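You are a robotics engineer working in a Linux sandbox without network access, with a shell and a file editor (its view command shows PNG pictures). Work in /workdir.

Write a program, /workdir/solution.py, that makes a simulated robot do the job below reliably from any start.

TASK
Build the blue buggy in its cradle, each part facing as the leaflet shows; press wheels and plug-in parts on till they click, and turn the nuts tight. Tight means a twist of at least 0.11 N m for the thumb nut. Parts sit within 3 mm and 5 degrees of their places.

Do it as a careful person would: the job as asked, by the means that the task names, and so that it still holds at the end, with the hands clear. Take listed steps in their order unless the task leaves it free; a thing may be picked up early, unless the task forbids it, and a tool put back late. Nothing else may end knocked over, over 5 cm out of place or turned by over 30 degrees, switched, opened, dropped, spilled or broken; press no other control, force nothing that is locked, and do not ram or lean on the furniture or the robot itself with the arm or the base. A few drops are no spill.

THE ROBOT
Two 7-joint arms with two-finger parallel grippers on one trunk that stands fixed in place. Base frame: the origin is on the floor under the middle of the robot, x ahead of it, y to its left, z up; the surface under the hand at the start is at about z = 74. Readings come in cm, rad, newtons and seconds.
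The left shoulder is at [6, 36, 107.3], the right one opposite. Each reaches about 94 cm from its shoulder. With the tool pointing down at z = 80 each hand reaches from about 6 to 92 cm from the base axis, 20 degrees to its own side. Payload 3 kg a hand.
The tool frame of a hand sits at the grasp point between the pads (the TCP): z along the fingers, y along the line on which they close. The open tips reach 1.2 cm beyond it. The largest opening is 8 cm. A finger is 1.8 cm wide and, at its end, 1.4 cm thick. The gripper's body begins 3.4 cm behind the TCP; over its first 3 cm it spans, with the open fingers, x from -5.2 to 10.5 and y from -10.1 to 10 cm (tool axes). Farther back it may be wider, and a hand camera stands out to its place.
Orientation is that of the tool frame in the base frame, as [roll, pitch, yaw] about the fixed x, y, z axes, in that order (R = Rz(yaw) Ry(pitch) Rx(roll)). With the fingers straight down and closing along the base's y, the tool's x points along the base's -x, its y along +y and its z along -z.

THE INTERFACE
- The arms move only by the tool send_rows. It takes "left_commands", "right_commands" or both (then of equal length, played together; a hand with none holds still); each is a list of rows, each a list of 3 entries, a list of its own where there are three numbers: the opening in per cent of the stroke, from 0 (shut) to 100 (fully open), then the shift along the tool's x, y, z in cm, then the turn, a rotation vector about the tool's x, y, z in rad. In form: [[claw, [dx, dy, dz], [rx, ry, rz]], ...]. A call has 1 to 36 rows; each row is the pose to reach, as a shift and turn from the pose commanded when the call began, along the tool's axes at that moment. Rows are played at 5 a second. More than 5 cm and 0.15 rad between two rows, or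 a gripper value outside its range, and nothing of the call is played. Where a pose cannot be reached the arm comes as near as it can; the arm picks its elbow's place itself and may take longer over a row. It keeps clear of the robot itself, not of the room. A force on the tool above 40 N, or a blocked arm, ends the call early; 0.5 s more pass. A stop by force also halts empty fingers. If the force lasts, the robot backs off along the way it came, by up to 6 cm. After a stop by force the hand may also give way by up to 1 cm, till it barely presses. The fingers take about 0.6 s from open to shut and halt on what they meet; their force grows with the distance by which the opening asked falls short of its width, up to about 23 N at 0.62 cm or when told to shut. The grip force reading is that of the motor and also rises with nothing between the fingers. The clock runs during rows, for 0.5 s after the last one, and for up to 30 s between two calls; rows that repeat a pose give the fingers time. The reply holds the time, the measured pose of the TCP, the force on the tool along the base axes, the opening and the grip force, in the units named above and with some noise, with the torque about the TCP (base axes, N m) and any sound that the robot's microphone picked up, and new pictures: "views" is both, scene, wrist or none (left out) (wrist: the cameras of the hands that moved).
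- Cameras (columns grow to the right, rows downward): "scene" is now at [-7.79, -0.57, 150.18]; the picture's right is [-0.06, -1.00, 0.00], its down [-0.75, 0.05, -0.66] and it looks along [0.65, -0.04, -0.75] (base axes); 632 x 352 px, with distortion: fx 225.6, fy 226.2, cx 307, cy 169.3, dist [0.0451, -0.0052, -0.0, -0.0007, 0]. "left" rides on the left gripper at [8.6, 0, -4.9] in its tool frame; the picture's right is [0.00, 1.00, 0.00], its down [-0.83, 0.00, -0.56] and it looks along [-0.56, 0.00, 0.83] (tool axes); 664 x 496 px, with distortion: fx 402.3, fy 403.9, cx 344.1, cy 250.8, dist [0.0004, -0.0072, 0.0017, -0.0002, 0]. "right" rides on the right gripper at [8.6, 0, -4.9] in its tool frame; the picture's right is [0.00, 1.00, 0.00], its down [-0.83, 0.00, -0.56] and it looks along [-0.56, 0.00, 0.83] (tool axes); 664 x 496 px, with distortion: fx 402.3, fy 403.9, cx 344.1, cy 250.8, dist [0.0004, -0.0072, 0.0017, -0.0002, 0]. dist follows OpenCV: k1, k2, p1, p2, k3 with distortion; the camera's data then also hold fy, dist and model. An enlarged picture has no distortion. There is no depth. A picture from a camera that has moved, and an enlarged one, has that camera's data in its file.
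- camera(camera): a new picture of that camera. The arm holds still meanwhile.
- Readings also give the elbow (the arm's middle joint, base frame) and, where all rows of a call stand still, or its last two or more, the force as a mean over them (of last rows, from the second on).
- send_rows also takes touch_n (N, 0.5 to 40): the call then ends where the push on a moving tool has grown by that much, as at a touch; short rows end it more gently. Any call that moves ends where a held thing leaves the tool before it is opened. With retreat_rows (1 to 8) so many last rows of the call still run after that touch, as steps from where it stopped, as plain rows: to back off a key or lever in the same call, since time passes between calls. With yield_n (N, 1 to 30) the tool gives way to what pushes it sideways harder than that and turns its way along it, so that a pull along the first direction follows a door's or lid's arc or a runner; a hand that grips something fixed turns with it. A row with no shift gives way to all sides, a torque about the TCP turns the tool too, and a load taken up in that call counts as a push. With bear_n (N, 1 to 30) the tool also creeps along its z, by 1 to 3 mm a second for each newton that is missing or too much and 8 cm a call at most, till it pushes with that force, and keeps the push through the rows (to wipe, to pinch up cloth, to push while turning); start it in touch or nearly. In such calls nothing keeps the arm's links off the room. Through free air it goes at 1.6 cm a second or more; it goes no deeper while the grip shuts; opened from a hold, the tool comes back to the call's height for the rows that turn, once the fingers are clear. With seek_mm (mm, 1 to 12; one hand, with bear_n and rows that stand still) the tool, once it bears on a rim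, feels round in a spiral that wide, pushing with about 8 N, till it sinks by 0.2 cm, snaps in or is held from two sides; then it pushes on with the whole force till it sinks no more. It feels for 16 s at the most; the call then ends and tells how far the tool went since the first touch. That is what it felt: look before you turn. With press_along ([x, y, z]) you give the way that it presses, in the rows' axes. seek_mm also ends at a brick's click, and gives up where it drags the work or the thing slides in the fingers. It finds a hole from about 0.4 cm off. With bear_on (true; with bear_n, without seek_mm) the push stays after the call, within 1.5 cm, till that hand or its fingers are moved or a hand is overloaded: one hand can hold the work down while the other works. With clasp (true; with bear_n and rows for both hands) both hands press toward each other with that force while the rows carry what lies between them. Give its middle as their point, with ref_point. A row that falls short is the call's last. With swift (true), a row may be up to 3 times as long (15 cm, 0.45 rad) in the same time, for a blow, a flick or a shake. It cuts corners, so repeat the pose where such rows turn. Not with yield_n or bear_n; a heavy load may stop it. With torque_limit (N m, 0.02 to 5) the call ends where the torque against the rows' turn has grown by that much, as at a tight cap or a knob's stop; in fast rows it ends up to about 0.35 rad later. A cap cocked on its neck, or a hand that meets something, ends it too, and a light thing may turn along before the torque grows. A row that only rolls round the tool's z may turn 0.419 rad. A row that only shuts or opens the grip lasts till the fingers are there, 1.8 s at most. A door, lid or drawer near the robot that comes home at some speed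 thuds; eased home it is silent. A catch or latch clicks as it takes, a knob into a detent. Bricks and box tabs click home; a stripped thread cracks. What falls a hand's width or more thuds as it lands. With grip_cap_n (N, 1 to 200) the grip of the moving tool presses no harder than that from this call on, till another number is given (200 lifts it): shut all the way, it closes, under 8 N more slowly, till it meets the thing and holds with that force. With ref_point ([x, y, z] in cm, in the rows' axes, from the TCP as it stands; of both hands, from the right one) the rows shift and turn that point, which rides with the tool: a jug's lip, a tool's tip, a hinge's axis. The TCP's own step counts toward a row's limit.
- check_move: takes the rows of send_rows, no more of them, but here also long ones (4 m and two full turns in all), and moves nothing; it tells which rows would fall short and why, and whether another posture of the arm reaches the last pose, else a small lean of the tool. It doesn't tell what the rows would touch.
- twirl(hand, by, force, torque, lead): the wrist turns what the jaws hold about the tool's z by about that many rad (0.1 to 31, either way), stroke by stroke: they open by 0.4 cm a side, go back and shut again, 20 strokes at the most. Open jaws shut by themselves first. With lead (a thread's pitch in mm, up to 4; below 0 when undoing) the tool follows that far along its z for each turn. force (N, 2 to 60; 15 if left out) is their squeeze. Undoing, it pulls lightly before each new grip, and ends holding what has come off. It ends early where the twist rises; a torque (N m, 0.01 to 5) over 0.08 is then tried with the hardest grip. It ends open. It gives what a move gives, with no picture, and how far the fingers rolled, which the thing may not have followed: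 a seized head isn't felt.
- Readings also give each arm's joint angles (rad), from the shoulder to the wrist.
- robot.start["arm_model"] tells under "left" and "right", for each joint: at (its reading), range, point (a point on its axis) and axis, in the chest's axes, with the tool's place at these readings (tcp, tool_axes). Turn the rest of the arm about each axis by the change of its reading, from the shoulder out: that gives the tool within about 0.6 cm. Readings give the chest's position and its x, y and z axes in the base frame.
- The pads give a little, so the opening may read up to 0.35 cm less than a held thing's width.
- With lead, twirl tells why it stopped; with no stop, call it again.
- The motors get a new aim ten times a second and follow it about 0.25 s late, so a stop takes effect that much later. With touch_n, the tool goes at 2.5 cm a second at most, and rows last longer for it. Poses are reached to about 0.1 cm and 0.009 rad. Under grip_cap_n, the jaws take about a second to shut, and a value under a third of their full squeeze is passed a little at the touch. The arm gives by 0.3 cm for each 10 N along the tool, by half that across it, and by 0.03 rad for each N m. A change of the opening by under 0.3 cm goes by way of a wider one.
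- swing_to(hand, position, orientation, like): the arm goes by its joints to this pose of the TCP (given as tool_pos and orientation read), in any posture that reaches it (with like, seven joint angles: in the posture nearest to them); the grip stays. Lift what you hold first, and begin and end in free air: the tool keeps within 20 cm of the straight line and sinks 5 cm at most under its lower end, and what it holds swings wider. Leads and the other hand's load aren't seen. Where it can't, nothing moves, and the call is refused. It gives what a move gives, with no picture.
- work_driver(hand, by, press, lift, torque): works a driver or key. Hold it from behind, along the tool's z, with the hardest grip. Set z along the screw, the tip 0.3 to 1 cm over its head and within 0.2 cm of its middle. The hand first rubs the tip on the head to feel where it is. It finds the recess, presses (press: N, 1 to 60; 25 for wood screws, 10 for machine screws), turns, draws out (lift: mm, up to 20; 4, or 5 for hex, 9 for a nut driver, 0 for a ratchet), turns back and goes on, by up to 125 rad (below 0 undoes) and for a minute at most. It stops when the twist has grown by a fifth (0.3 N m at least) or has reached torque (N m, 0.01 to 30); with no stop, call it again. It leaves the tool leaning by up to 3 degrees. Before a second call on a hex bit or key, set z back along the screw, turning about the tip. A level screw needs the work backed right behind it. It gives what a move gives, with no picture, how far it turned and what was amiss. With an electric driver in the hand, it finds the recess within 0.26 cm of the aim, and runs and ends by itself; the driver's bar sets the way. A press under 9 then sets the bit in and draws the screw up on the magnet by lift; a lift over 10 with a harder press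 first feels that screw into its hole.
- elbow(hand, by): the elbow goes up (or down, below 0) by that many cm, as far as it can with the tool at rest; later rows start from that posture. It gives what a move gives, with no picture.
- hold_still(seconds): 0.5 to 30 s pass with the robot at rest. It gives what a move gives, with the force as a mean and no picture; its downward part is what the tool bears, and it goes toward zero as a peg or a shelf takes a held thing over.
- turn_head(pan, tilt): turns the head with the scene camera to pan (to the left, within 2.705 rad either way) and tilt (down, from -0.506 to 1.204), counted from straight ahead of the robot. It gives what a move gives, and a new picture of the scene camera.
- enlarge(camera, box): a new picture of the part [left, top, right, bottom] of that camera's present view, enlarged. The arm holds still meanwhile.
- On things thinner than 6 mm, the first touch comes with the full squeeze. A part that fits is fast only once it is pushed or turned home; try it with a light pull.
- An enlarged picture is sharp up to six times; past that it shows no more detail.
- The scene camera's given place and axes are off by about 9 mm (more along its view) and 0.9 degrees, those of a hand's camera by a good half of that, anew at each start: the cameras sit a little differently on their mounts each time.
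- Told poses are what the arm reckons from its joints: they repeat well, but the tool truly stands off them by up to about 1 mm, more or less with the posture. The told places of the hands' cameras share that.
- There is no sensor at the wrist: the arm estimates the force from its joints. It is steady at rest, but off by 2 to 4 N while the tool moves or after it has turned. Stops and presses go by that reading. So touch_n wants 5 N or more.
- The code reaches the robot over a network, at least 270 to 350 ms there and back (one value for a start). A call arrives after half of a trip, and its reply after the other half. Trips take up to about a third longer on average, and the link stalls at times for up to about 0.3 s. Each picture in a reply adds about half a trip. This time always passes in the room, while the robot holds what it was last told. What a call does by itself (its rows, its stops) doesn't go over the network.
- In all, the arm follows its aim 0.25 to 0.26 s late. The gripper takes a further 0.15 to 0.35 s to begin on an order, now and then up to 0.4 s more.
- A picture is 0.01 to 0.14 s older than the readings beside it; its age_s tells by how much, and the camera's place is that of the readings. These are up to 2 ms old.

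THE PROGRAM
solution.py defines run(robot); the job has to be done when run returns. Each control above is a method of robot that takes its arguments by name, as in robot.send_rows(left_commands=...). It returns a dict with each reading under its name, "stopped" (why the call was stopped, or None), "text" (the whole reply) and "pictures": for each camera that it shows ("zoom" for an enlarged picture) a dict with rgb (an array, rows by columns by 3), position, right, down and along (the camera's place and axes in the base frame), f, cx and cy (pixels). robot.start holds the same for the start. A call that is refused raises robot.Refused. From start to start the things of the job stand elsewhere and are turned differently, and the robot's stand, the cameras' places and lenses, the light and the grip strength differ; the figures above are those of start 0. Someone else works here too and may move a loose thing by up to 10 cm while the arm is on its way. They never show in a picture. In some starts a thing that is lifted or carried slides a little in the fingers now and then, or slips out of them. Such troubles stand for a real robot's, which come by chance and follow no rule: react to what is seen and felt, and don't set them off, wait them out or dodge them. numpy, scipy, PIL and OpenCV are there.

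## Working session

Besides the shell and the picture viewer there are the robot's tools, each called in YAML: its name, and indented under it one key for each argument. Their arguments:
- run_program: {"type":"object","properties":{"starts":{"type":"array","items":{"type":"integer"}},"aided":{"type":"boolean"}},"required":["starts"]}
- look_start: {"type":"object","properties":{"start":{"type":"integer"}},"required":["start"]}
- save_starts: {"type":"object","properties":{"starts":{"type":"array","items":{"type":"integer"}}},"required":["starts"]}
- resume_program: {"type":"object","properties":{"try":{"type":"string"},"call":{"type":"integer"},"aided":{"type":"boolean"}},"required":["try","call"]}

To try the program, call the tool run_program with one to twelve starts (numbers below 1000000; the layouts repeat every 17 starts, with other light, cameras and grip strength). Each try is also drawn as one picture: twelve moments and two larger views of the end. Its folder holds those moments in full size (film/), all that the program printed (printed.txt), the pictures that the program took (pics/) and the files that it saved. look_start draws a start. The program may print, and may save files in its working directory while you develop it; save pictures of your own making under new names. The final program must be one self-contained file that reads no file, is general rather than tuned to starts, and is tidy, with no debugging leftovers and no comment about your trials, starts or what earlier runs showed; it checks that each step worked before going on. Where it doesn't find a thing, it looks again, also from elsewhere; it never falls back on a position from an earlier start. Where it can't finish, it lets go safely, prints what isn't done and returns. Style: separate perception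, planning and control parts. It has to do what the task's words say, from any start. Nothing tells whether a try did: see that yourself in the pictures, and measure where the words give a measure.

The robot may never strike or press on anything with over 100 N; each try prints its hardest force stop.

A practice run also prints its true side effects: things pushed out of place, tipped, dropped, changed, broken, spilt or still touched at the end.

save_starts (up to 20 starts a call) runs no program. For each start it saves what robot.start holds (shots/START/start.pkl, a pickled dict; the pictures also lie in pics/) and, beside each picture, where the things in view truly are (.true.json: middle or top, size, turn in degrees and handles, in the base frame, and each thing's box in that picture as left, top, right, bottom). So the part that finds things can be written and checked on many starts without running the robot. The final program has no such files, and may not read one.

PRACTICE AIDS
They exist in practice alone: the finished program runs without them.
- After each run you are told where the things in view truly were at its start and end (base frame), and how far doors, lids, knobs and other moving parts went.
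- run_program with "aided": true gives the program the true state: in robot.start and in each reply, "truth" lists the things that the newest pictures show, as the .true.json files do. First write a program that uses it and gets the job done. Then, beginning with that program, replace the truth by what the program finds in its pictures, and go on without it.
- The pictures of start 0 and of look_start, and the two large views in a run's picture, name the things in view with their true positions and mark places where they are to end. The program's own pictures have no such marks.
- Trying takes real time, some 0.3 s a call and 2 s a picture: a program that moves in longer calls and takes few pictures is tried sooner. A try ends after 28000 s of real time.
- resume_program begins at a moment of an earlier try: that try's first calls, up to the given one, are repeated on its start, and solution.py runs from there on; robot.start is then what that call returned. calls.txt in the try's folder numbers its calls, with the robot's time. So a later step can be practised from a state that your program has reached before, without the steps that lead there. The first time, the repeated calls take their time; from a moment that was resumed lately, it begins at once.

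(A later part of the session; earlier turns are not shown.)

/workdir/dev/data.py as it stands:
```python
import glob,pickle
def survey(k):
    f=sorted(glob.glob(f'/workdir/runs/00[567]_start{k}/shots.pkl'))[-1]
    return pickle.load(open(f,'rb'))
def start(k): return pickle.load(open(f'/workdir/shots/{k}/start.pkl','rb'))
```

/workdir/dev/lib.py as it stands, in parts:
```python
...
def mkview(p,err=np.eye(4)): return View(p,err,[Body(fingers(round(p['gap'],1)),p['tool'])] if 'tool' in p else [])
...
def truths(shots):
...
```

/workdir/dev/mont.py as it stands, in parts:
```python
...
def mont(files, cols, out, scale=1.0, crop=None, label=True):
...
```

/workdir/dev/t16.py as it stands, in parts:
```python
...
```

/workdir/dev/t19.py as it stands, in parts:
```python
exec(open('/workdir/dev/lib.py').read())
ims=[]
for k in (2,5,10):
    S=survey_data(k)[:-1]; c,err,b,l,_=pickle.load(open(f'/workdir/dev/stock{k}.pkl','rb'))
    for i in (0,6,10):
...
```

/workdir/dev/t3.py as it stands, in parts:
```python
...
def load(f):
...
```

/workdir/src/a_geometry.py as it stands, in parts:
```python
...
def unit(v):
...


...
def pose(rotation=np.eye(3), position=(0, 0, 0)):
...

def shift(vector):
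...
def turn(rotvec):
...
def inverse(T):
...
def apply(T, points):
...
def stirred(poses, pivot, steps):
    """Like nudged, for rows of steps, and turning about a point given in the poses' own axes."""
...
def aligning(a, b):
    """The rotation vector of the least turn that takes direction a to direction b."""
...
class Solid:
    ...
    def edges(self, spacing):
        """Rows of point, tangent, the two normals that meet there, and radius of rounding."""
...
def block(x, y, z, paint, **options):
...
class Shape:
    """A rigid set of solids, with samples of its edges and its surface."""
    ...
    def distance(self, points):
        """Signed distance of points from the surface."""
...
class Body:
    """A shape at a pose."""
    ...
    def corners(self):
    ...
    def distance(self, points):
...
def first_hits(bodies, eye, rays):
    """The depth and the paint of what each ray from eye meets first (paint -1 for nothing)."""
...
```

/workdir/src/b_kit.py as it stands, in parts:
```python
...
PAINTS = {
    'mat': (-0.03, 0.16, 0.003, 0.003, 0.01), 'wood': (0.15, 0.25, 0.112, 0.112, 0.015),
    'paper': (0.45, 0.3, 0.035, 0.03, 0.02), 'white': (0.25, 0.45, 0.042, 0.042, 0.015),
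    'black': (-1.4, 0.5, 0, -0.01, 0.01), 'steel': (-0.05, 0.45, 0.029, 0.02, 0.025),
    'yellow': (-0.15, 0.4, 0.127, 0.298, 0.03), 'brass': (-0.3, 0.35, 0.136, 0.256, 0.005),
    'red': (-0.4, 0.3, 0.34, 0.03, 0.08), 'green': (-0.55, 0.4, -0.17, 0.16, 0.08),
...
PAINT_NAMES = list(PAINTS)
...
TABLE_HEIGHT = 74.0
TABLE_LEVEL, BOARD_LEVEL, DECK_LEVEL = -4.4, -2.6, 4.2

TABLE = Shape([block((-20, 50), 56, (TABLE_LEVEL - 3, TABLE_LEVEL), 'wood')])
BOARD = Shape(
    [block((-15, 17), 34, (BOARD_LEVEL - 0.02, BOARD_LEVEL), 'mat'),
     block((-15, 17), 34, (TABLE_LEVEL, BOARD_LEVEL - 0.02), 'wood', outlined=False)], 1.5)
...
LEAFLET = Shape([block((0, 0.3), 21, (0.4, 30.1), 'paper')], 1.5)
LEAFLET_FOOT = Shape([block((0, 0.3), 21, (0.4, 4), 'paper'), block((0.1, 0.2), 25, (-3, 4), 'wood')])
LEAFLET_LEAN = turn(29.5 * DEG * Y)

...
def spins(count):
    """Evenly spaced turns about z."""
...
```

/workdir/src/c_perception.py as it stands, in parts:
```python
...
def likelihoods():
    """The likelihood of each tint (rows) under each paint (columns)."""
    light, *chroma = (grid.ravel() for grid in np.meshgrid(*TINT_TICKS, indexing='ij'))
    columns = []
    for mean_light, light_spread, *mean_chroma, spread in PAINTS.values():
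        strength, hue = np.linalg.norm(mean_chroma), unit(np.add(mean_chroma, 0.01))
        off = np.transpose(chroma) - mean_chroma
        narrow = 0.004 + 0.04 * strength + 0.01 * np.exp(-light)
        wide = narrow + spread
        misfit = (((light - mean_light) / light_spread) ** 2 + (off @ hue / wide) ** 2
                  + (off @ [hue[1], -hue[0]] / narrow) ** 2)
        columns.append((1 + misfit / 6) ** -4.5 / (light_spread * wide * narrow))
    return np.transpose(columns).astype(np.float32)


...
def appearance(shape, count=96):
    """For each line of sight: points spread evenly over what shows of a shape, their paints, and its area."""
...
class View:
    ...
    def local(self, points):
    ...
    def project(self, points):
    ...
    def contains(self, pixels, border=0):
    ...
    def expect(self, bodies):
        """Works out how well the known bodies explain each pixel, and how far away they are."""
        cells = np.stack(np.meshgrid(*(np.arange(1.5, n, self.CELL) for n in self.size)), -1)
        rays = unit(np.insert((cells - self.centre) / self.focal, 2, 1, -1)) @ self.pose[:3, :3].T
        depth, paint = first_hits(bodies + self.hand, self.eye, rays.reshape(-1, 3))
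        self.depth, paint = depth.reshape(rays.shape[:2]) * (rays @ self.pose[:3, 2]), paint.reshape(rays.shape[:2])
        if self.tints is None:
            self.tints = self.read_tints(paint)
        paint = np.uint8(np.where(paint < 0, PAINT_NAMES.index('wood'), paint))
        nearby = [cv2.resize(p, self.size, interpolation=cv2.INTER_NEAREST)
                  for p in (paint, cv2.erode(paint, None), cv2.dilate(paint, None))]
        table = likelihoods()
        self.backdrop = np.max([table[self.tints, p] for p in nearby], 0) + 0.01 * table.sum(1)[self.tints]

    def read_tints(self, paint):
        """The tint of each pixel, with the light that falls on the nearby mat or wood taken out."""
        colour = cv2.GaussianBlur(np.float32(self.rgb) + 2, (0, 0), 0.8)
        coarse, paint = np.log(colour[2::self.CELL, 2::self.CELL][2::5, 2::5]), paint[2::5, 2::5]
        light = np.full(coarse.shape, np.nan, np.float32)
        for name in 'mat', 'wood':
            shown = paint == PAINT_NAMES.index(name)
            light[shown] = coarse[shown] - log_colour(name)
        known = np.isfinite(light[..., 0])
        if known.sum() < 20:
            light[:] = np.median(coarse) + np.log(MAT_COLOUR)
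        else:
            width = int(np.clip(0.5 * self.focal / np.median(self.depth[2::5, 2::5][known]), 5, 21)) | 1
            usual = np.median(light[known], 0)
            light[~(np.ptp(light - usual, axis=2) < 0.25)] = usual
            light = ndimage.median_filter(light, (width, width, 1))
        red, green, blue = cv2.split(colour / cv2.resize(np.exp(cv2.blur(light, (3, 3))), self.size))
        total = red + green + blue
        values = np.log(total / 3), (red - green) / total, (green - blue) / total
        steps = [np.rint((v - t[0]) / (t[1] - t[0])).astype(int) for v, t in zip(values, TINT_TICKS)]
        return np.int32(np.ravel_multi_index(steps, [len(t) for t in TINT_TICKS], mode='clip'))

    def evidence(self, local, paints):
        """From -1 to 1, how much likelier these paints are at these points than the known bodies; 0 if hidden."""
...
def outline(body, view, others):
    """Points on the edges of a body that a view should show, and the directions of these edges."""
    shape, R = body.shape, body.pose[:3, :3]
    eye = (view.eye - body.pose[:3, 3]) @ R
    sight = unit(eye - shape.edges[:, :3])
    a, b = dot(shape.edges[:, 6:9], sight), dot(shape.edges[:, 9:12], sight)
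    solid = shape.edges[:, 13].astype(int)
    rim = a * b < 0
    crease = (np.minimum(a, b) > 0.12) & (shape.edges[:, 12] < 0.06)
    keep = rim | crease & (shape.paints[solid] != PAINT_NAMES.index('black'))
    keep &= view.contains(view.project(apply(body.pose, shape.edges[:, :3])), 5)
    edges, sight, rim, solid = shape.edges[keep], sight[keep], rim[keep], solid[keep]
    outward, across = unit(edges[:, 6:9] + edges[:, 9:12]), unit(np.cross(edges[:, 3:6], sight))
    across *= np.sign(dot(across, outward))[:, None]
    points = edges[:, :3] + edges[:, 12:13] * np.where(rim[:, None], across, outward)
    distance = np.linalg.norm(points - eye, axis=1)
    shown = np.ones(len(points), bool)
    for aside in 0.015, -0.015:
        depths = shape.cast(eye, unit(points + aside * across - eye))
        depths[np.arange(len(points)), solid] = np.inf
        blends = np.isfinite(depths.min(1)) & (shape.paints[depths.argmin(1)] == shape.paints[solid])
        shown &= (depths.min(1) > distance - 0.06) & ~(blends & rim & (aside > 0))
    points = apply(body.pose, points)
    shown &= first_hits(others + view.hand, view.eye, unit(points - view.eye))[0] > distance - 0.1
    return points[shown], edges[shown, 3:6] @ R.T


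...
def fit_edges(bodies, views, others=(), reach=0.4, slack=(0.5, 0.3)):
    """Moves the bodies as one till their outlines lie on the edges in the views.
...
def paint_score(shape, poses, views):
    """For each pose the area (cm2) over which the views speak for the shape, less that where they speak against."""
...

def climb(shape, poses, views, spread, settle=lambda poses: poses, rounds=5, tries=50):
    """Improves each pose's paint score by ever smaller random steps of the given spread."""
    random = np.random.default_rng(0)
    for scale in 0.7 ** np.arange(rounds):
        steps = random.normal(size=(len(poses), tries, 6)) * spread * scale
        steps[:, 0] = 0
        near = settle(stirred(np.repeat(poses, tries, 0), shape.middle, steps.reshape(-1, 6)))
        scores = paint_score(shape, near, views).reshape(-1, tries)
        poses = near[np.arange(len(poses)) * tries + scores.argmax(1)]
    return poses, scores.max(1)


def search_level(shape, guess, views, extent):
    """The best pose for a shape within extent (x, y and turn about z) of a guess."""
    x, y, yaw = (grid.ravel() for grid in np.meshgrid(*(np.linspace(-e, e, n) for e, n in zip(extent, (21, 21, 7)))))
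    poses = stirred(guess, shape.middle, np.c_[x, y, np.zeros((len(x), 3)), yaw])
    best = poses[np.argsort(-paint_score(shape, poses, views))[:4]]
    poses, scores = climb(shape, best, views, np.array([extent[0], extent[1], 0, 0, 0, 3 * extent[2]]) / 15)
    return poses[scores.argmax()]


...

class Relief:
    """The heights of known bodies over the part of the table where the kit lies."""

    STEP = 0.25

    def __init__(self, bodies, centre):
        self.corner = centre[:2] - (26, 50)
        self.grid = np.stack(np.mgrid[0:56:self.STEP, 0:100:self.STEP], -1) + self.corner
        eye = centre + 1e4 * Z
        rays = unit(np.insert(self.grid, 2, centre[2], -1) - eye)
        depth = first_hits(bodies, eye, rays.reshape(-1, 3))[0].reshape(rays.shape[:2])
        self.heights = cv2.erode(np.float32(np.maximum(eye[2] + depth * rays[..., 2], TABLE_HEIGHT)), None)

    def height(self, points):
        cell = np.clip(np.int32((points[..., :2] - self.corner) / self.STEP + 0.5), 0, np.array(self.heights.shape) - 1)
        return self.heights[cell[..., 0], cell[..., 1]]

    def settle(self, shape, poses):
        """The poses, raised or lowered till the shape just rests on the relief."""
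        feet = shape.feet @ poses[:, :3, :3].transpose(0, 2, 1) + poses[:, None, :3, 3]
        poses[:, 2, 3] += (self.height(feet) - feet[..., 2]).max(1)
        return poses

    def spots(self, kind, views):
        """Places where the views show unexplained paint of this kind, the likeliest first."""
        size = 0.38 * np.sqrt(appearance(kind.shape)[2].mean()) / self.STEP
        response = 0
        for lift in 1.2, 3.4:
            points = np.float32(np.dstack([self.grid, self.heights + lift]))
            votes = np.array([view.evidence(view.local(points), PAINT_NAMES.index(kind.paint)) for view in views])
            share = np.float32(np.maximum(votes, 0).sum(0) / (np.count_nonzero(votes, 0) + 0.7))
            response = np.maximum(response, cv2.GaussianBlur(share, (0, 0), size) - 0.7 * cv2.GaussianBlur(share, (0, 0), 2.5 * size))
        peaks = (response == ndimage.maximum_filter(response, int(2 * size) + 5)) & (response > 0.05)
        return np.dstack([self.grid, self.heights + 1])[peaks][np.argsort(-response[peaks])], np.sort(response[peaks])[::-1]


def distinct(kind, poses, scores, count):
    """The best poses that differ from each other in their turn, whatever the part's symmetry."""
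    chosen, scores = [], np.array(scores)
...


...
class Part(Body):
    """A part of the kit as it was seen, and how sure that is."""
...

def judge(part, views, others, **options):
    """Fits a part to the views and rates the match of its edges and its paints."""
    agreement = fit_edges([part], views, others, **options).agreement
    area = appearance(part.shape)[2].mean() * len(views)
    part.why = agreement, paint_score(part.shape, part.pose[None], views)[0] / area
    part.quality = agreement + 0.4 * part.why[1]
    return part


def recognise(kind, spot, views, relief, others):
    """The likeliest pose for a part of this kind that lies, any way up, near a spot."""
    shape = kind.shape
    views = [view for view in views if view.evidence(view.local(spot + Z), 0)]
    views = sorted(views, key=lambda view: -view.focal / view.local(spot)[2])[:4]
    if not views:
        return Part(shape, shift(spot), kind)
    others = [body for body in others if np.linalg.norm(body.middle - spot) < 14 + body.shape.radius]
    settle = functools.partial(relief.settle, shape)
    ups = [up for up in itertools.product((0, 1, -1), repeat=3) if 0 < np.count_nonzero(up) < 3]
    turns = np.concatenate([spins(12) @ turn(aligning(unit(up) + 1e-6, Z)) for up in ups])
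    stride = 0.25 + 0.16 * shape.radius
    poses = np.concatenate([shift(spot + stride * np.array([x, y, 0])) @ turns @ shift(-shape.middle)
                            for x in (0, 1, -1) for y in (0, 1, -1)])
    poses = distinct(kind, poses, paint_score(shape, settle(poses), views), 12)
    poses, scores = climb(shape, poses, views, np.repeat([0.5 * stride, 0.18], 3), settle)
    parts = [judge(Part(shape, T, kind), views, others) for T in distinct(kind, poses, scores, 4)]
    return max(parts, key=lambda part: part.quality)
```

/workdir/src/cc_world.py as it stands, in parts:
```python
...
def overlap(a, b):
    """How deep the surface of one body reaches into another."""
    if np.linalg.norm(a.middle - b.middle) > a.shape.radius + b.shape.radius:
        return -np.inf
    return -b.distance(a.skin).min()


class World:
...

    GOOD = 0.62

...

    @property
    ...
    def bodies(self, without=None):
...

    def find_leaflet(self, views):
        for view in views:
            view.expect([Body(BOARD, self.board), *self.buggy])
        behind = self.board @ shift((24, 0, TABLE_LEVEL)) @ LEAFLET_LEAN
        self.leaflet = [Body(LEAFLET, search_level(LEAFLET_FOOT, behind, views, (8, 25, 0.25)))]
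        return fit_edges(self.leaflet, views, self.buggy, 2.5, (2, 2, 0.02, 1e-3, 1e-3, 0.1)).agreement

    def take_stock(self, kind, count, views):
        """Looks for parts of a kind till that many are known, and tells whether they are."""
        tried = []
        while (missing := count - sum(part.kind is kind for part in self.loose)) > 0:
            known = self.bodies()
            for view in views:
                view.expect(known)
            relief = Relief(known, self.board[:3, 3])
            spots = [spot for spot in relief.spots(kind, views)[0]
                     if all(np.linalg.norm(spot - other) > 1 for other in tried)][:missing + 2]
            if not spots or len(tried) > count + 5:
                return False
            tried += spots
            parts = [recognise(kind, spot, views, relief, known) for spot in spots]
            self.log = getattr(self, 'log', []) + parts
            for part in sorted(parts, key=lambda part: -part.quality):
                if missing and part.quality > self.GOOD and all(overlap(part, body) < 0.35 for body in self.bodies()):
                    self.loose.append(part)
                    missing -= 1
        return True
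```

View /workdir/dev/v.png

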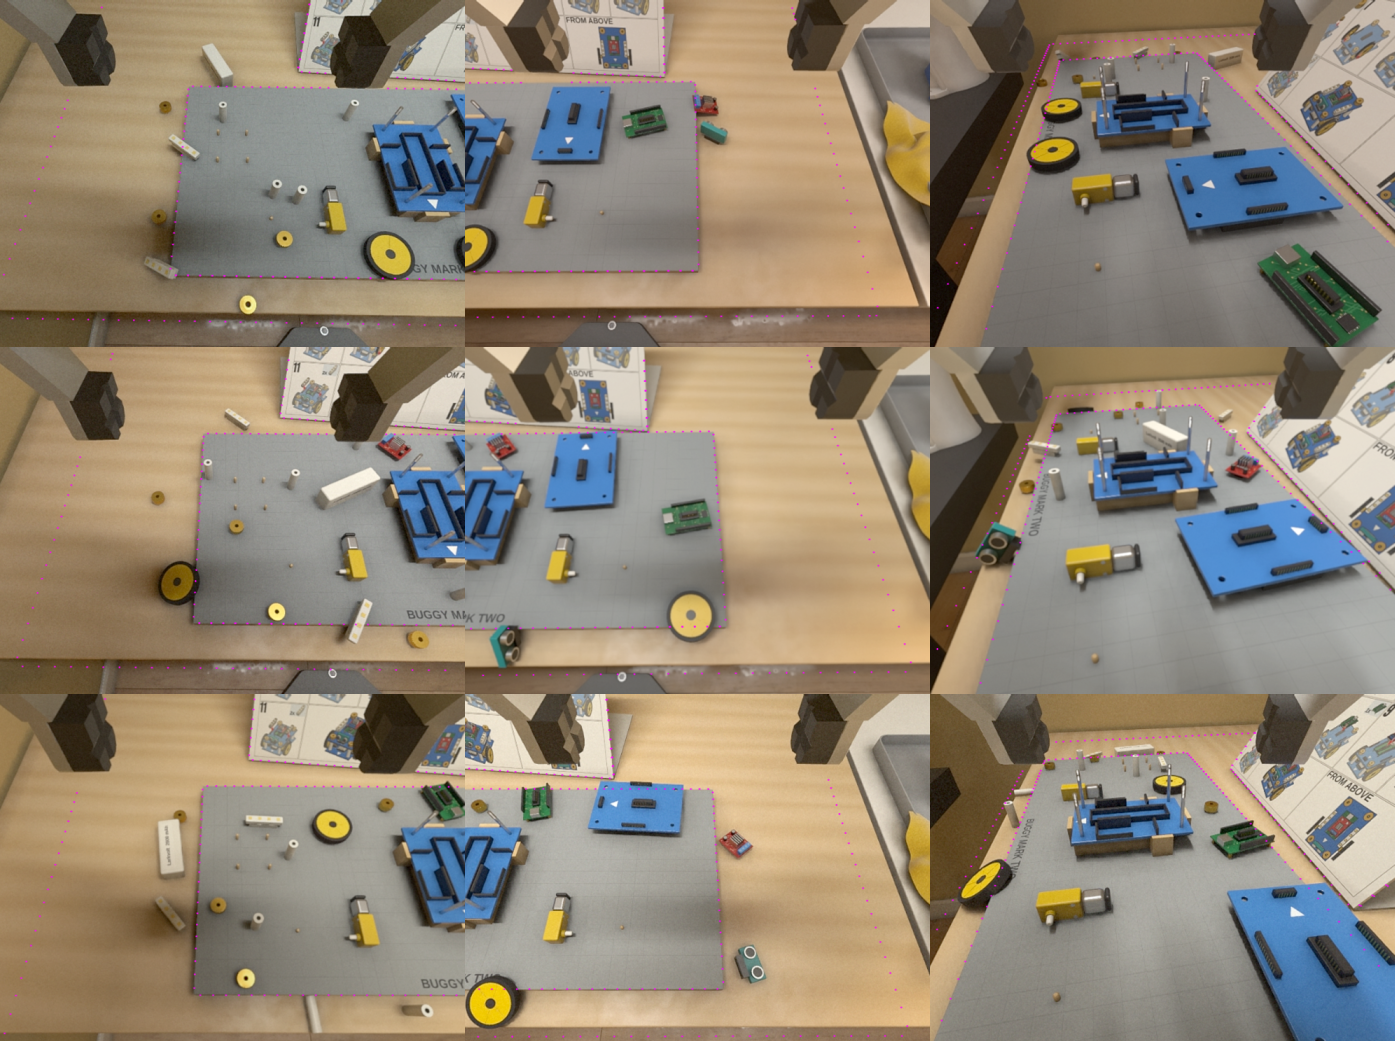

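```bash
cd /workdir && python - <<'E'
s=open('src/c_perception.py').read()
old=s[s.index("        depth, paint = first_hits(bodies + self.hand"):s.index("    def read_tints")]
new='''        depth, paint = (a.reshape(rays.shape[:2]) for a in first_hits(bodies, self.eye, rays.reshape(-1, 3)))
        hand = cv2.erode(first_hits(self.hand, self.eye, rays.reshape(-1, 3))[0].reshape(depth.shape), None, iterations=3)
        paint[hand < depth] = -1
        self.depth = np.minimum(depth, hand) * (rays @ self.pose[:3, 2])
        if self.tints is None:
            self.tints = self.read_tints(paint)
        paint, table = np.uint8(paint % (len(PAINTS) + 1)), likelihoods()
        low, high = cv2.erode(paint, None), cv2.dilate(paint, None)
        blend = np.where(low == high, paint, PAINT_NAMES.index('steel'))
        nearby = [table[self.tints, cv2.resize(p, self.size, interpolation=cv2.INTER_NEAREST)] for p in (paint, low, high, blend)]
        self.backdrop = np.max(nearby, 0) + 0.015 * table[self.tints, -1]

'''
s=s.replace(old,new)
s=s.replace('''    """The likelihood of each tint (rows) under each paint (columns)."""''','''    """The likelihood of each tint (rows) under each paint (columns), and last under the best of them."""''')
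s=s.replace("    return np.transpose(columns).astype(np.float32)","    return np.ascontiguousarray(np.transpose(columns + [np.max(columns, 0)]), np.float32)")
old=s[s.index("class Relief:"):s.index("    def height(self")]
new='''class Relief:
    """The heights of known bodies over the part of the table where the kit lies."""

    STEP = 0.25

    def __init__(self, bodies, centre):
        self.corner = centre[:2] - (21, 54)
        self.grid = np.stack(np.mgrid[0:54:self.STEP, 0:108:self.STEP], -1) + self.corner
        eye = centre + 1e4 * Z
        rays = unit(np.insert(self.grid, 2, centre[2], -1) - eye)
        depth, paint = (a.reshape(rays.shape[:2]) for a in first_hits(bodies, eye, rays.reshape(-1, 3)))
        paper = paint == PAINT_NAMES.index('paper')
        self.open = ~ndimage.binary_dilation(paper, iterations=4)
        heights = np.where(paper | (paint < 0), TABLE_HEIGHT, eye[2] + depth * rays[..., 2])
        self.heights = cv2.erode(np.float32(heights), None)

'''
s=s.replace(old,new)
old=s[s.index("        size = 0.38 * np.sqrt"):s.index("def distinct")]
new='''        size = 0.35 * np.median(kind.shape.high - kind.shape.low) / self.STEP
        response = 0
        for lift in 0.7, 1.6, 3.2:
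            points = np.float32(np.dstack([self.grid, self.heights + lift]))
            votes = np.array([view.evidence(view.local(points), PAINT_NAMES.index(kind.paint)) for view in views])
            share = np.float32(np.maximum(votes, 0).sum(0) / (np.count_nonzero(votes, 0) + 0.7)) ** 2 * self.open
            response = np.maximum(response, cv2.GaussianBlur(share, (0, 0), size) - 0.9 * cv2.GaussianBlur(share, (0, 0), 2.5 * size))
        peaks = (response == ndimage.maximum_filter(response, int(2 * size) + 7)) & (response > 0.01) & self.open
        return np.dstack([self.grid, self.heights + 1])[peaks][np.argsort(-response[peaks])], np.sort(response[peaks])[::-1]


'''
s=s.replace(old,new)
s=s.replace("part.quality = agreement + 0.4 * part.why[1]","part.quality = agreement + 0.25 * np.tanh(2 * part.why[1])")
s=s.replace("-view.focal / view.local(spot)[2])[:4]","-view.focal / view.local(spot)[2])[:5]")
open('src/c_perception.py','w').write(s)
s=open('src/b_kit.py').read()
s=s.replace("block((-20, 50), 56,","block((-20, 50), 62,")
s=s.replace("LEAFLET_LEAN =","LEAFLET_BASE = Shape([block((0, 16), 21.3, (0, 0.3), 'paper')])\nLEAFLET_LEAN =")
open('src/b_kit.py','w').write(s)
s=open('src/cc_world.py').read()
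i=s.index('    def find_leaflet'); j=s.index('    def take_stock')
s=s[:i]+'''    def find_leaflet(self, views):
        for view in views:
            view.expect([Body(TABLE, shift(-4 * Z) @ self.board), Body(BOARD, self.board), *self.buggy])
        behind = self.board @ shift((24, 0, TABLE_LEVEL)) @ LEAFLET_LEAN
        sheet = Body(LEAFLET, search_level(LEAFLET_FOOT, behind, views, (8, 25, 0.25)))
        fit_edges([sheet], views, self.buggy, 2.5, (2, 2, 0.02, 1e-3, 1e-3, 0.1))
        self.leaflet = [sheet, Body(LEAFLET_BASE, sheet.pose @ inverse(LEAFLET_LEAN))]

'''+s[j:]
s=s.replace("GOOD = 0.62","GOOD = 0.68")
open('src/cc_world.py','w').write(s)
E
cat > dev/flt.py <<'E'
import sys,re
for l in sys.stdin:
    l=l.rstrip()
    if l.startswith('=='): k=l[3:5]; continue
    m=re.search(r' q ([-\d.]+)',l); d=re.search(r'\| d ([\d.]+) dz ([\d.]+)',l)
    if not m:
        if not l.endswith('s'): print(k,l)
        continue
    q=float(m[1])
    if l[2]=='+' and (q<0.75 and not d or d and (float(d[1])>0.5)) or l[2]=='-' and (q>0.64 or d and float(d[1])<1): print(k,re.sub(' +',' ',l))
E
cat > dev/stock_all.sh <<'E'
cd /workdir; (python dev/t16.py 0 1 2 3 4 5 6 7 > /tmp/a.txt &  python dev/t16.py 8 9 10 11 12 13 14 15 16 > /tmp/b.txt; wait)
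cat /tmp/a.txt /tmp/b.txt | python dev/flt.py
E
time sh dev/stock_all.sh
```

```text
Traceback (most recent call last):
  File "/workdir/dev/t16.py", line 7, in <module>
    print('==',k,'board',step_between(c,w.board)[:3],rpy(w.board),'leaflet',w.leaflet[0].pose[:3,3]-c[:3,3],rpy(w.leaflet[0].pose),'%.2f'%a,'%.1fs'%(time.time()-t))
                                                                                                                                   ~~~~~~^~
TypeError: must be real number, not NoneType
Traceback (most recent call last):
  File "/workdir/dev/t16.py", line 7, in <module>
    print('==',k,'board',step_between(c,w.board)[:3],rpy(w.board),'leaflet',w.leaflet[0].pose[:3,3]-c[:3,3],rpy(w.leaflet[0].pose),'%.2f'%a,'%.1fs'%(time.time()-t))
                                                                                                                                   ~~~~~~^~
TypeError: must be real number, not NoneType

real	0m2.181s
user	0m3.888s
sys	0m0.308s
```

```bash
cd /workdir && sed -i "s/'%.2f'%a,//" dev/t16.py && time sh dev/stock_all.sh | head -70
```

```text
0  MISSING spacer
0   - spacer [41.9 28.3 76.2] tilt 17 yaw -174 q 0.66 (0.58 0.16) | d 0.57 dz 0.37 tilt 0
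1   - strip [30.7 2.7 76.6] tilt 1 yaw 136 q 0.83 (0.62 0.60)
2   - battery [65.4 35.3 75.5] tilt 20 yaw -154 q 0.70 (0.63 0.15) | d 0.26 dz 0.45 tilt 0
2   - strip [28.9 41.2 75.9] tilt 38 yaw -118 q 0.86 (0.77 0.18)
2   - spacer [28.6 40.6 75.4] tilt 46 yaw 164 q 0.66 (0.56 0.22) | d 17.67 dz 2.40 tilt 0
3   - battery [56.2 16.7 77.6] tilt 155 yaw -51 q 0.71 (0.53 0.44) | d 0.34 dz 0.55 tilt 0
4  MISSING battery
4   - battery [65.2 32.1 76. ] tilt 21 yaw 9 q 0.59 (0.50 0.20) | d 0.66 dz 0.59 tilt 0
4  MISSING spacer
4   - spacer [57. 9.1 77.7] tilt 176 yaw -31 q 0.68 (0.62 0.11) | d 0.10 dz 0.04 tilt 0
5   - strip [64.5 33.9 74.9] tilt 1 yaw 45 q 0.72 (0.70 0.04)
5  MISSING nut
5   - nut [26.3 11.9 74.7] tilt 85 yaw -143 q 0.64 (0.50 0.32) | d 0.28 dz 0.54 tilt 0
6   - strip [36.1 42.5 74.7] tilt 177 yaw -153 q 0.86 (0.81 0.09)
6   - spacer [35.5 42.2 74.6] tilt 76 yaw -57 q 0.75 (0.66 0.19) | d 11.70 dz 2.14 tilt 0
6   + spacer [46.9 41.5 76.1] tilt 163 yaw -147 q 0.69 (0.66 0.07) | d 0.53 dz 0.26 tilt 0
6   - spacer [32.2 7.1 76.1] tilt 20 yaw 134 q 0.60 (0.57 0.06) | d 0.68 dz 0.30 tilt 0
6   + spacer [36.7 42.8 74.5] tilt 94 yaw -74 q 0.75 (0.68 0.13) | d 10.53 dz 2.59 tilt 0
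7  MISSING battery
7   - battery [35.9 42.3 76.9] tilt 159 yaw 108 q 0.55 (0.48 0.15) | d 0.57 dz 0.15 tilt 17
7  MISSING strip
8   - strip [33.8 23.6 76.6] tilt 178 yaw 49 q 0.75 (0.58 0.42)
8   + spacer [31.2 28.7 74.5] tilt 94 yaw -71 q 0.86 (0.83 0.06) | d 1.74 dz 2.60 tilt 0
8   - spacer [32.3 29. 75.9] tilt 178 yaw 10 q 0.84 (0.80 0.09) | d 0.09 dz 0.03 tilt 0
9   - strip [47.3 9.8 76.8] tilt 175 yaw -108 q 0.83 (0.62 0.60)
9   - strip [71. 31.3 76.5] tilt 171 yaw -95 q 0.92 (0.73 0.48)
10  - battery [58.6 49.4 75.2] tilt 88 yaw -172 q 0.66 (0.55 0.24) | d 0.46 dz 0.16 tilt 90
10 MISSING spacer
10  - spacer [36.8 19.4 76.1] tilt 16 yaw -34 q 0.49 (0.47 0.05) | d 0.48 dz 0.29 tilt 0
11  - battery [57.1 31.6 77.6] tilt 7 yaw 127 q 0.79 (0.66 0.28) | d 0.25 dz 0.43 tilt 0
11  - strip [45.7 40.3 74.7] tilt 177 yaw -179 q 0.78 (0.71 0.15)
11 MISSING spacer
11  - spacer [63.8 39.1 75.8] tilt 18 yaw 106 q 0.66 (0.69 -0.06) | d 0.75 dz 0.15 tilt 0
12  - battery [70.5 35. 75.6] tilt 2 yaw 105 q 0.84 (0.72 0.25) | d 0.14 dz 0.10 tilt 0
12  - strip [63.9 17.2 76.6] tilt 171 yaw 77 q 0.87 (0.69 0.46)
12  + spacer [64. 17.3 76.9] tilt 86 yaw 170 q 0.74 (0.54 0.59) | d 25.65 dz 1.98 tilt 0
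12  - spacer [63.9 16.9 77. ] tilt 101 yaw 14 q 0.69 (0.49 0.58) | d 25.49 dz 1.60 tilt 0
13 MISSING battery
13  - battery [36.5 27.7 76.4] tilt 69 yaw -88 q 0.49 (0.52 -0.06) | d 0.37 dz 0.42 tilt 15
13  - battery [36.1 27.8 76.6] tilt 163 yaw -90 q 0.58 (0.59 -0.03) | d 0.41 dz 0.35 tilt 15
13  + sensor [ 50.9 -48.1 74.7] tilt 94 yaw 96 q 0.74 (0.68 0.13)
13  - strip [44.6 14.3 76.6] tilt 0 yaw -12 q 0.81 (0.68 0.31)
13 MISSING spacer
13  - spacer [39.3 16.3 77.9] tilt 174 yaw -43 q 0.61 (0.53 0.18) | d 0.39 dz 0.22 tilt 0
14  - battery [29.8 5.8 77.4] tilt 1 yaw 91 q 1.04 (0.82 0.66) | d 0.08 dz 0.06 tilt 0
14  - strip [46.8 19.2 76.7] tilt 1 yaw -1 q 0.87 (0.71 0.38)
14  - strip [52.1 20.5 76.7] tilt 6 yaw 99 q 0.87 (0.70 0.45)
15  - strip [65.8 37.9 74.7] tilt 4 yaw 85 q 0.69 (0.67 0.05)
15 MISSING spacer
15  - spacer [32.1 8.7 75.9] tilt 8 yaw -20 q 0.63 (0.54 0.19) | d 0.20 dz 0.11 tilt 0
16 MISSING strip
16  - strip [52. 46.9 74.6] tilt 178 yaw 70 q 0.67 (0.72 -0.11)
16 MISSING spacer
16  - spacer [32.1 20.2 76. ] tilt 7 yaw -25 q 0.63 (0.55 0.15) | d 0.22 dz 0.12 tilt 0
real	2m44.387s
user	5m18.954s
sys	0m0.362s
```

```bash
cd /workdir && python - <<'E'
s=open('src/c_perception.py').read()
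s=s.replace("""    crease = (np.minimum(a, b) > 0.12) & (shape.edges[:, 12] < 0.06)
""","""    sharp = np.where(np.isin(solid, shape.rods), 0.06, min(0.3, 5 * np.linalg.norm(eye) / view.focal))
    crease = (np.minimum(a, b) > 0.12) & (shape.edges[:, 12] < sharp)
""")
old=s[s.index("def climb("):s.index("def search_level")]
new='''def climb(shape, poses, views, spread, relief=None, rounds=6, tries=40):
    """Improves each pose's paint score by ever smaller random steps; on a relief the shape also sinks."""
    random = np.random.default_rng(0)
    weight = 0.6 * appearance(shape)[2].mean() * len(views) if relief else 0
    for scale in 0.7 ** np.arange(rounds):
        steps = random.normal(size=(len(poses), tries, 6)) * spread * scale
        steps[:, 0], steps[:, ::2, 3:5] = 0, 0
        near = stirred(np.repeat(poses, tries, 0), shape.middle, steps.reshape(-1, 6))
        near = relief.settle(shape, near) if relief else near
        scores = paint_score(shape, near, views)
        heights = (near @ shift(shape.middle))[:, 2, 3]
        best = np.arange(len(poses)) * tries + (scores - weight * heights).reshape(-1, tries).argmax(1)
        poses = near[best]
    return poses, scores[best]


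'''
s=s.replace(old,new)
old=s[s.index("def judge("):]
new='''def judge(part, views, others, **options):
    """Fits a part to the views and rates the match of its edges and its paints."""
    agreement = fit_edges([part], views, others, **options).agreement
    area = appearance(part.shape)[2].mean() * len(views)
    part.why = agreement, paint_score(part.shape, part.pose[None], views)[0] / area
    part.quality = agreement + 0.25 * np.tanh(2 * part.why[1])
    return part


def levelled(shape, T):
    """The pose turned about the shape's middle till the nearest of its axes is upright."""
    axis = T[:3, np.abs(T[2, :3]).argmax()]
    return stirred(T, shape.middle, np.r_[0, 0, 0, aligning(axis * np.sign(axis[2]), Z)][None])[0]


def judge_lying(kind, T, views, relief, others):
    """Like judge, for a loose part: it lies flat if it can, and leans only where something holds it up."""
    shape, parts = kind.shape, []
    flat = Part(shape, relief.settle(shape, levelled(shape, T)[None])[0], kind)
    under = relief.height(flat.middle + (flat.corners - flat.middle) * np.linspace(0, 1.3, 6)[:, None, None])
    if flat.corners[:, 2].min() - under[:2].max() < 0.1:
        parts.append(judge(flat, views, others, slack=(0.5, 0.5, 0.04, 0.01, 0.01, 0.3)))
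    if not parts or np.ptp(under) > 0.2:
        parts.append(judge(Part(shape, T, kind), views, others))
        parts[-1].quality -= 0.05
    return max(parts, key=lambda part: part.quality)


def recognise(kind, spot, views, relief, others):
    """The likeliest pose for a part of this kind that lies, any way up, near a spot."""
    shape = kind.shape
    views = [view for view in views if view.evidence(view.local(spot + Z), 0)]
    views = sorted(views, key=lambda view: -view.focal / view.local(spot)[2])[:5]
    if not views:
        return Part(shape, shift(spot), kind)
    others = [body for body in others if np.linalg.norm(body.middle - spot) < 8 + shape.radius + body.shape.radius]
    ups = [up for up in itertools.product((0, 1, -1), repeat=3) if 0 < np.count_nonzero(up) < 3]
    turns = np.concatenate([spins(12) @ turn(aligning(unit(up) + 1e-6, Z)) for up in ups])
    stride = 0.25 + 0.16 * shape.radius
    poses = np.concatenate([shift(spot + stride * np.array([x, y, 0])) @ turns @ shift(-shape.middle)
                            for x in (0, 1, -1) for y in (0, 1, -1)])
    poses = distinct(kind, poses, paint_score(shape, relief.settle(shape, poses), views), 12)
    poses, scores = climb(shape, poses, views, np.repeat([0.5 * stride, 0.18], 3), relief)
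    parts = [judge_lying(kind, T, views, relief, others) for T in distinct(kind, poses, scores, 4)]
    return max(parts, key=lambda part: part.quality)
'''
s=s.replace(old,new)
open('src/c_perception.py','w').write(s)
s=open('src/cc_world.py').read()
s=s.replace("return -b.distance(a.skin).min()","return -b.distance(apply(a.pose, np.r_[a.shape.skin, a.shape.middles])).min()")
s=s.replace("How deep the surface of one body","How deep one body")
old=s[s.index("    def take_stock"):]
new='''    def take_stock(self, kind, count, views):
        """Looks for parts of a kind till that many are known, and tells whether they are."""
        tried, parts = [], []
        for least in 0.8, 0.7, self.FAIR:
            missing = count - sum(part.kind is kind for part in self.loose)
            if missing <= 0:
                break
            known = self.bodies()
            for view in views:
                view.expect(known)
            relief = Relief(known, self.board[:3, 3])
            spots = [spot for spot in relief.spots(kind, views)[0]
                     if all(np.linalg.norm(spot - other) > 1 for other in tried)][:missing + 2]
            tried += spots
            parts += [recognise(kind, spot, views, relief, known) for spot in spots]
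            self.log = parts
            for part in sorted(parts, key=lambda part: -part.quality):
                if missing and part.quality > least and all(overlap(part, body) < 0.35 for body in self.bodies()):
                    self.loose.append(part)
                    missing -= 1
        return missing <= 0
'''
s=s.replace(old,new).replace("GOOD = 0.68","FAIR = 0.56")
open('src/cc_world.py','w').write(s)
s=open('dev/flt.py').read()
s=s.replace("if l[2]=='+' and (q<0.75 and not d or d and (float(d[1])>0.5)) or l[2]=='-' and (q>0.64 or d and float(d[1])<1)","if l[2]=='+' and (q<0.7 or d and (float(d[1])>0.45 or float(d[2])>0.3 and 'wheel' not in l))")
open('dev/flt.py','w').write(s)
E
time sh dev/stock_all.sh | head -70
```

```text
0  MISSING spacer
0   + spacer [41.4 28. 75.8] tilt 0 yaw -177 q 0.69 (0.65 0.07) | d 0.10 dz 0.07 tilt 0
2   + driver [ 55.2 -29.7 75.5] tilt 20 yaw -82 q 0.83 (0.71 0.42) | d 0.14 dz 0.51 tilt 19
2   + strip [29. 41. 75.6] tilt 85 yaw -117 q 0.57 (0.57 0.10)
4   + computer [ 48.5 -33.8 76.3] tilt 22 yaw 125 q 0.68 (0.56 0.41) | d 0.28 dz 1.04 tilt 26
4   + spacer [44.3 19.3 77.7] tilt 180 yaw -91 q 0.69 (0.58 0.24) | d 0.10 dz 0.02 tilt 0
4   + spacer [57. 9. 77.7] tilt 180 yaw -40 q 0.60 (0.58 0.05) | d 0.12 dz 0.02 tilt 0
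5   + nut [26.3 11.9 75. ] tilt 90 yaw -35 q 0.57 (0.45 0.26) | d 0.48 dz 0.81 tilt 0
6  MISSING computer
7  MISSING battery
7   + computer [ 60.2 -29.9 76.1] tilt 90 yaw 173 q 0.61 (0.48 0.29) | d 0.52 dz 0.21 tilt 77
7  MISSING strip
8   + spacer [31.4 28.7 74.6] tilt 90 yaw -72 q 0.85 (0.82 0.06) | d 1.60 dz 2.65 tilt 0
8   + nut [31.6 6.7 75. ] tilt 90 yaw -90 q 0.93 (0.74 0.50) | d 0.06 dz 0.36 tilt 90
8   + nut [31.5 14.8 74.9] tilt 90 yaw 174 q 0.88 (0.68 0.51) | d 0.07 dz 0.35 tilt 90
10  + spacer [46.1 37.4 77.7] tilt 180 yaw 24 q 0.69 (0.66 0.08) | d 0.05 dz 0.03 tilt 0
10 MISSING nut
11  + spacer [57.8 33.7 77.7] tilt 180 yaw -9 q 0.61 (0.52 0.19) | d 7.83 dz 1.79 tilt 0
12  + computer [ 40.7 -39.4 76.2] tilt 23 yaw 43 q 0.87 (0.76 0.39) | d 0.07 dz 0.77 tilt 23
12  + spacer [36. 8.1 75.9] tilt 180 yaw 148 q 0.60 (0.66 -0.12) | d 0.03 dz 0.03 tilt 0
13  + battery [36.4 27.8 76.7] tilt 166 yaw -89 q 0.69 (0.75 -0.01) | d 0.10 dz 0.21 tilt 15
13  + spacer [39.3 16.1 77.7] tilt 0 yaw -177 q 0.63 (0.55 0.16) | d 0.15 dz 0.03 tilt 0
14  + driver [ 42.2 -30.7 75.4] tilt 36 yaw -103 q 0.73 (0.71 0.14) | d 0.14 dz 0.67 tilt 36
16  + strip [51.9 46.5 74.8] tilt 0 yaw -110 q 0.60 (0.69 -0.17)
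real	3m17.182s
user	6m27.947s
sys	0m0.428s
```

```bash
cd /workdir && awk '/^== /{k=$2} (k==6&&/computer/)||(k==7&&/battery|strip/)||(k==0&&/spacer/){print k,$0}' /tmp/a.txt | grep -E "\| d [0-3]\.|strip.*q 0.[4-9]" | tr -s ' '; cat > dev/t20.py <<'E'
exec(open('/workdir/dev/lib.py').read())
ims=[]
for k,kind,near in ((6,'computer',0),(7,'battery',0),(7,'computer',0),(5,'nut',(26,12,75)),(10,'nut',(64,50,75)),(2,'spacer',(29,41,75.6))):
    S=survey_data(k)[:-1]; c,err,b,l,_=pickle.load(open(f'/workdir/dev/stock{k}.pkl','rb')); T=[t for t in truths(S) if t['kind']==kind]
    t=min(T,key=lambda t:np.linalg.norm(np.subtract(t['centre'],near))); c=np.array(t['centre'] if k!=2 else near); print(k,t)
    V=[mkview(p,err[p['hand']]) for p in S]
    V=[v for v in V if v.contains(v.project(c),10)][:7]; row=[]
    for v in V:
        u=v.project(c); r=v.focal/v.local(c)[2]*6; M=np.array([[90/r,0,90-u[0]*90/r],[0,90/r,90-u[1]*90/r]])
        row+=[cv2.warpAffine(v.rgb[:,:,::-1],M,(180,180))[::-1,::-1]]
    ims+=row+[np.zeros((180,180,3),np.uint8)]*(7-len(row))
mont(ims,7,'/workdir/dev/v.png')
E
python dev/t20.py
```

```text
0 + spacer [41.4 28. 75.8] tilt 0 yaw -177 q 0.69 (0.65 0.07) | d 0.10 dz 0.07 tilt 0
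0 + spacer [44.3 25.9 77.7] tilt 0 yaw 79 q 0.73 (0.60 0.29) | d 0.11 dz 0.02 tilt 0
0 - spacer [63.3 35.2 74.9] tilt 90 yaw -90 q 0.50 (0.60 -0.11) | d 2.94 dz 4.13 tilt 0
0 + spacer [69. -6.2 77.7] tilt 0 yaw -122 q 0.87 (0.79 0.17) | d 0.10 dz 0.02 tilt 0
6 - computer [ 55.7 -30. 75.8] tilt 13 yaw 138 q 0.63 (0.54 0.31) | d 0.23 dz 0.75 tilt 22
7 - battery [35.9 41.2 77.1] tilt 13 yaw -77 q 0.49 (0.46 0.16) | d 0.66 dz 0.52 tilt 17
7 - battery [35. 44.4 75.7] tilt 0 yaw -65 q 0.19 (0.27 -0.15) | d 3.01 dz 2.62 tilt 17
7 - strip [36.3 39.8 76.4] tilt 90 yaw -83 q 0.45 (0.33 0.26)
7 + strip [48.1 36. 76.6] tilt 180 yaw -110 q 0.83 (0.66 0.42)
7 - strip [36.8 10.1 78.6] tilt 90 yaw -30 q 0.46 (0.42 0.09)
6 {'name': 'computer board', 'centre': [55.8, -29.9, 76.0], 'size': [4.2, 6.6, 2.1], 'yaw': 44.0, 'tilt': 22, 'foot_top_z': [73.9, 78.0], 'kind': 'computer'}
7 {'name': 'buggy battery', 'centre': [35.7, 41.8, 77.0], 'size': [2.4, 9.2, 3.3], 'yaw': 16.0, 'tilt': 17, 'foot_top_z': [74.0, 80.0], 'kind': 'battery'}
7 {'name': 'computer board', 'centre': [60.1, -30.4, 76.1], 'size': [4.2, 6.6, 2.1], 'yaw': 83.0, 'tilt': 77, 'foot_top_z': [73.8, 78.4], 'kind': 'computer'}
5 {'name': 'thumb nut', 'centre': [26.4, 11.7, 74.6], 'size': [2.0, 2.0, 1.2], 'yaw': 157.0, 'tilt': 0, 'foot_top_z': [74.0, 75.2], 'kind': 'nut'}
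10 {'name': 'thumb nut', 'centre': [64.4, 48.6, 74.6], 'size': [2.0, 2.0, 1.2], 'yaw': -111.0, 'tilt': 0, 'foot_top_z': [74.0, 75.2], 'kind': 'nut'}
2 {'name': 'deck spacer', 'centre': [39.0, 26.5, 77.7], 'size': [1.2, 1.2, 3.8], 'yaw': 101.0, 'tilt': 0, 'foot_top_z': [75.8, 79.6], 'kind': 'spacer'}
```

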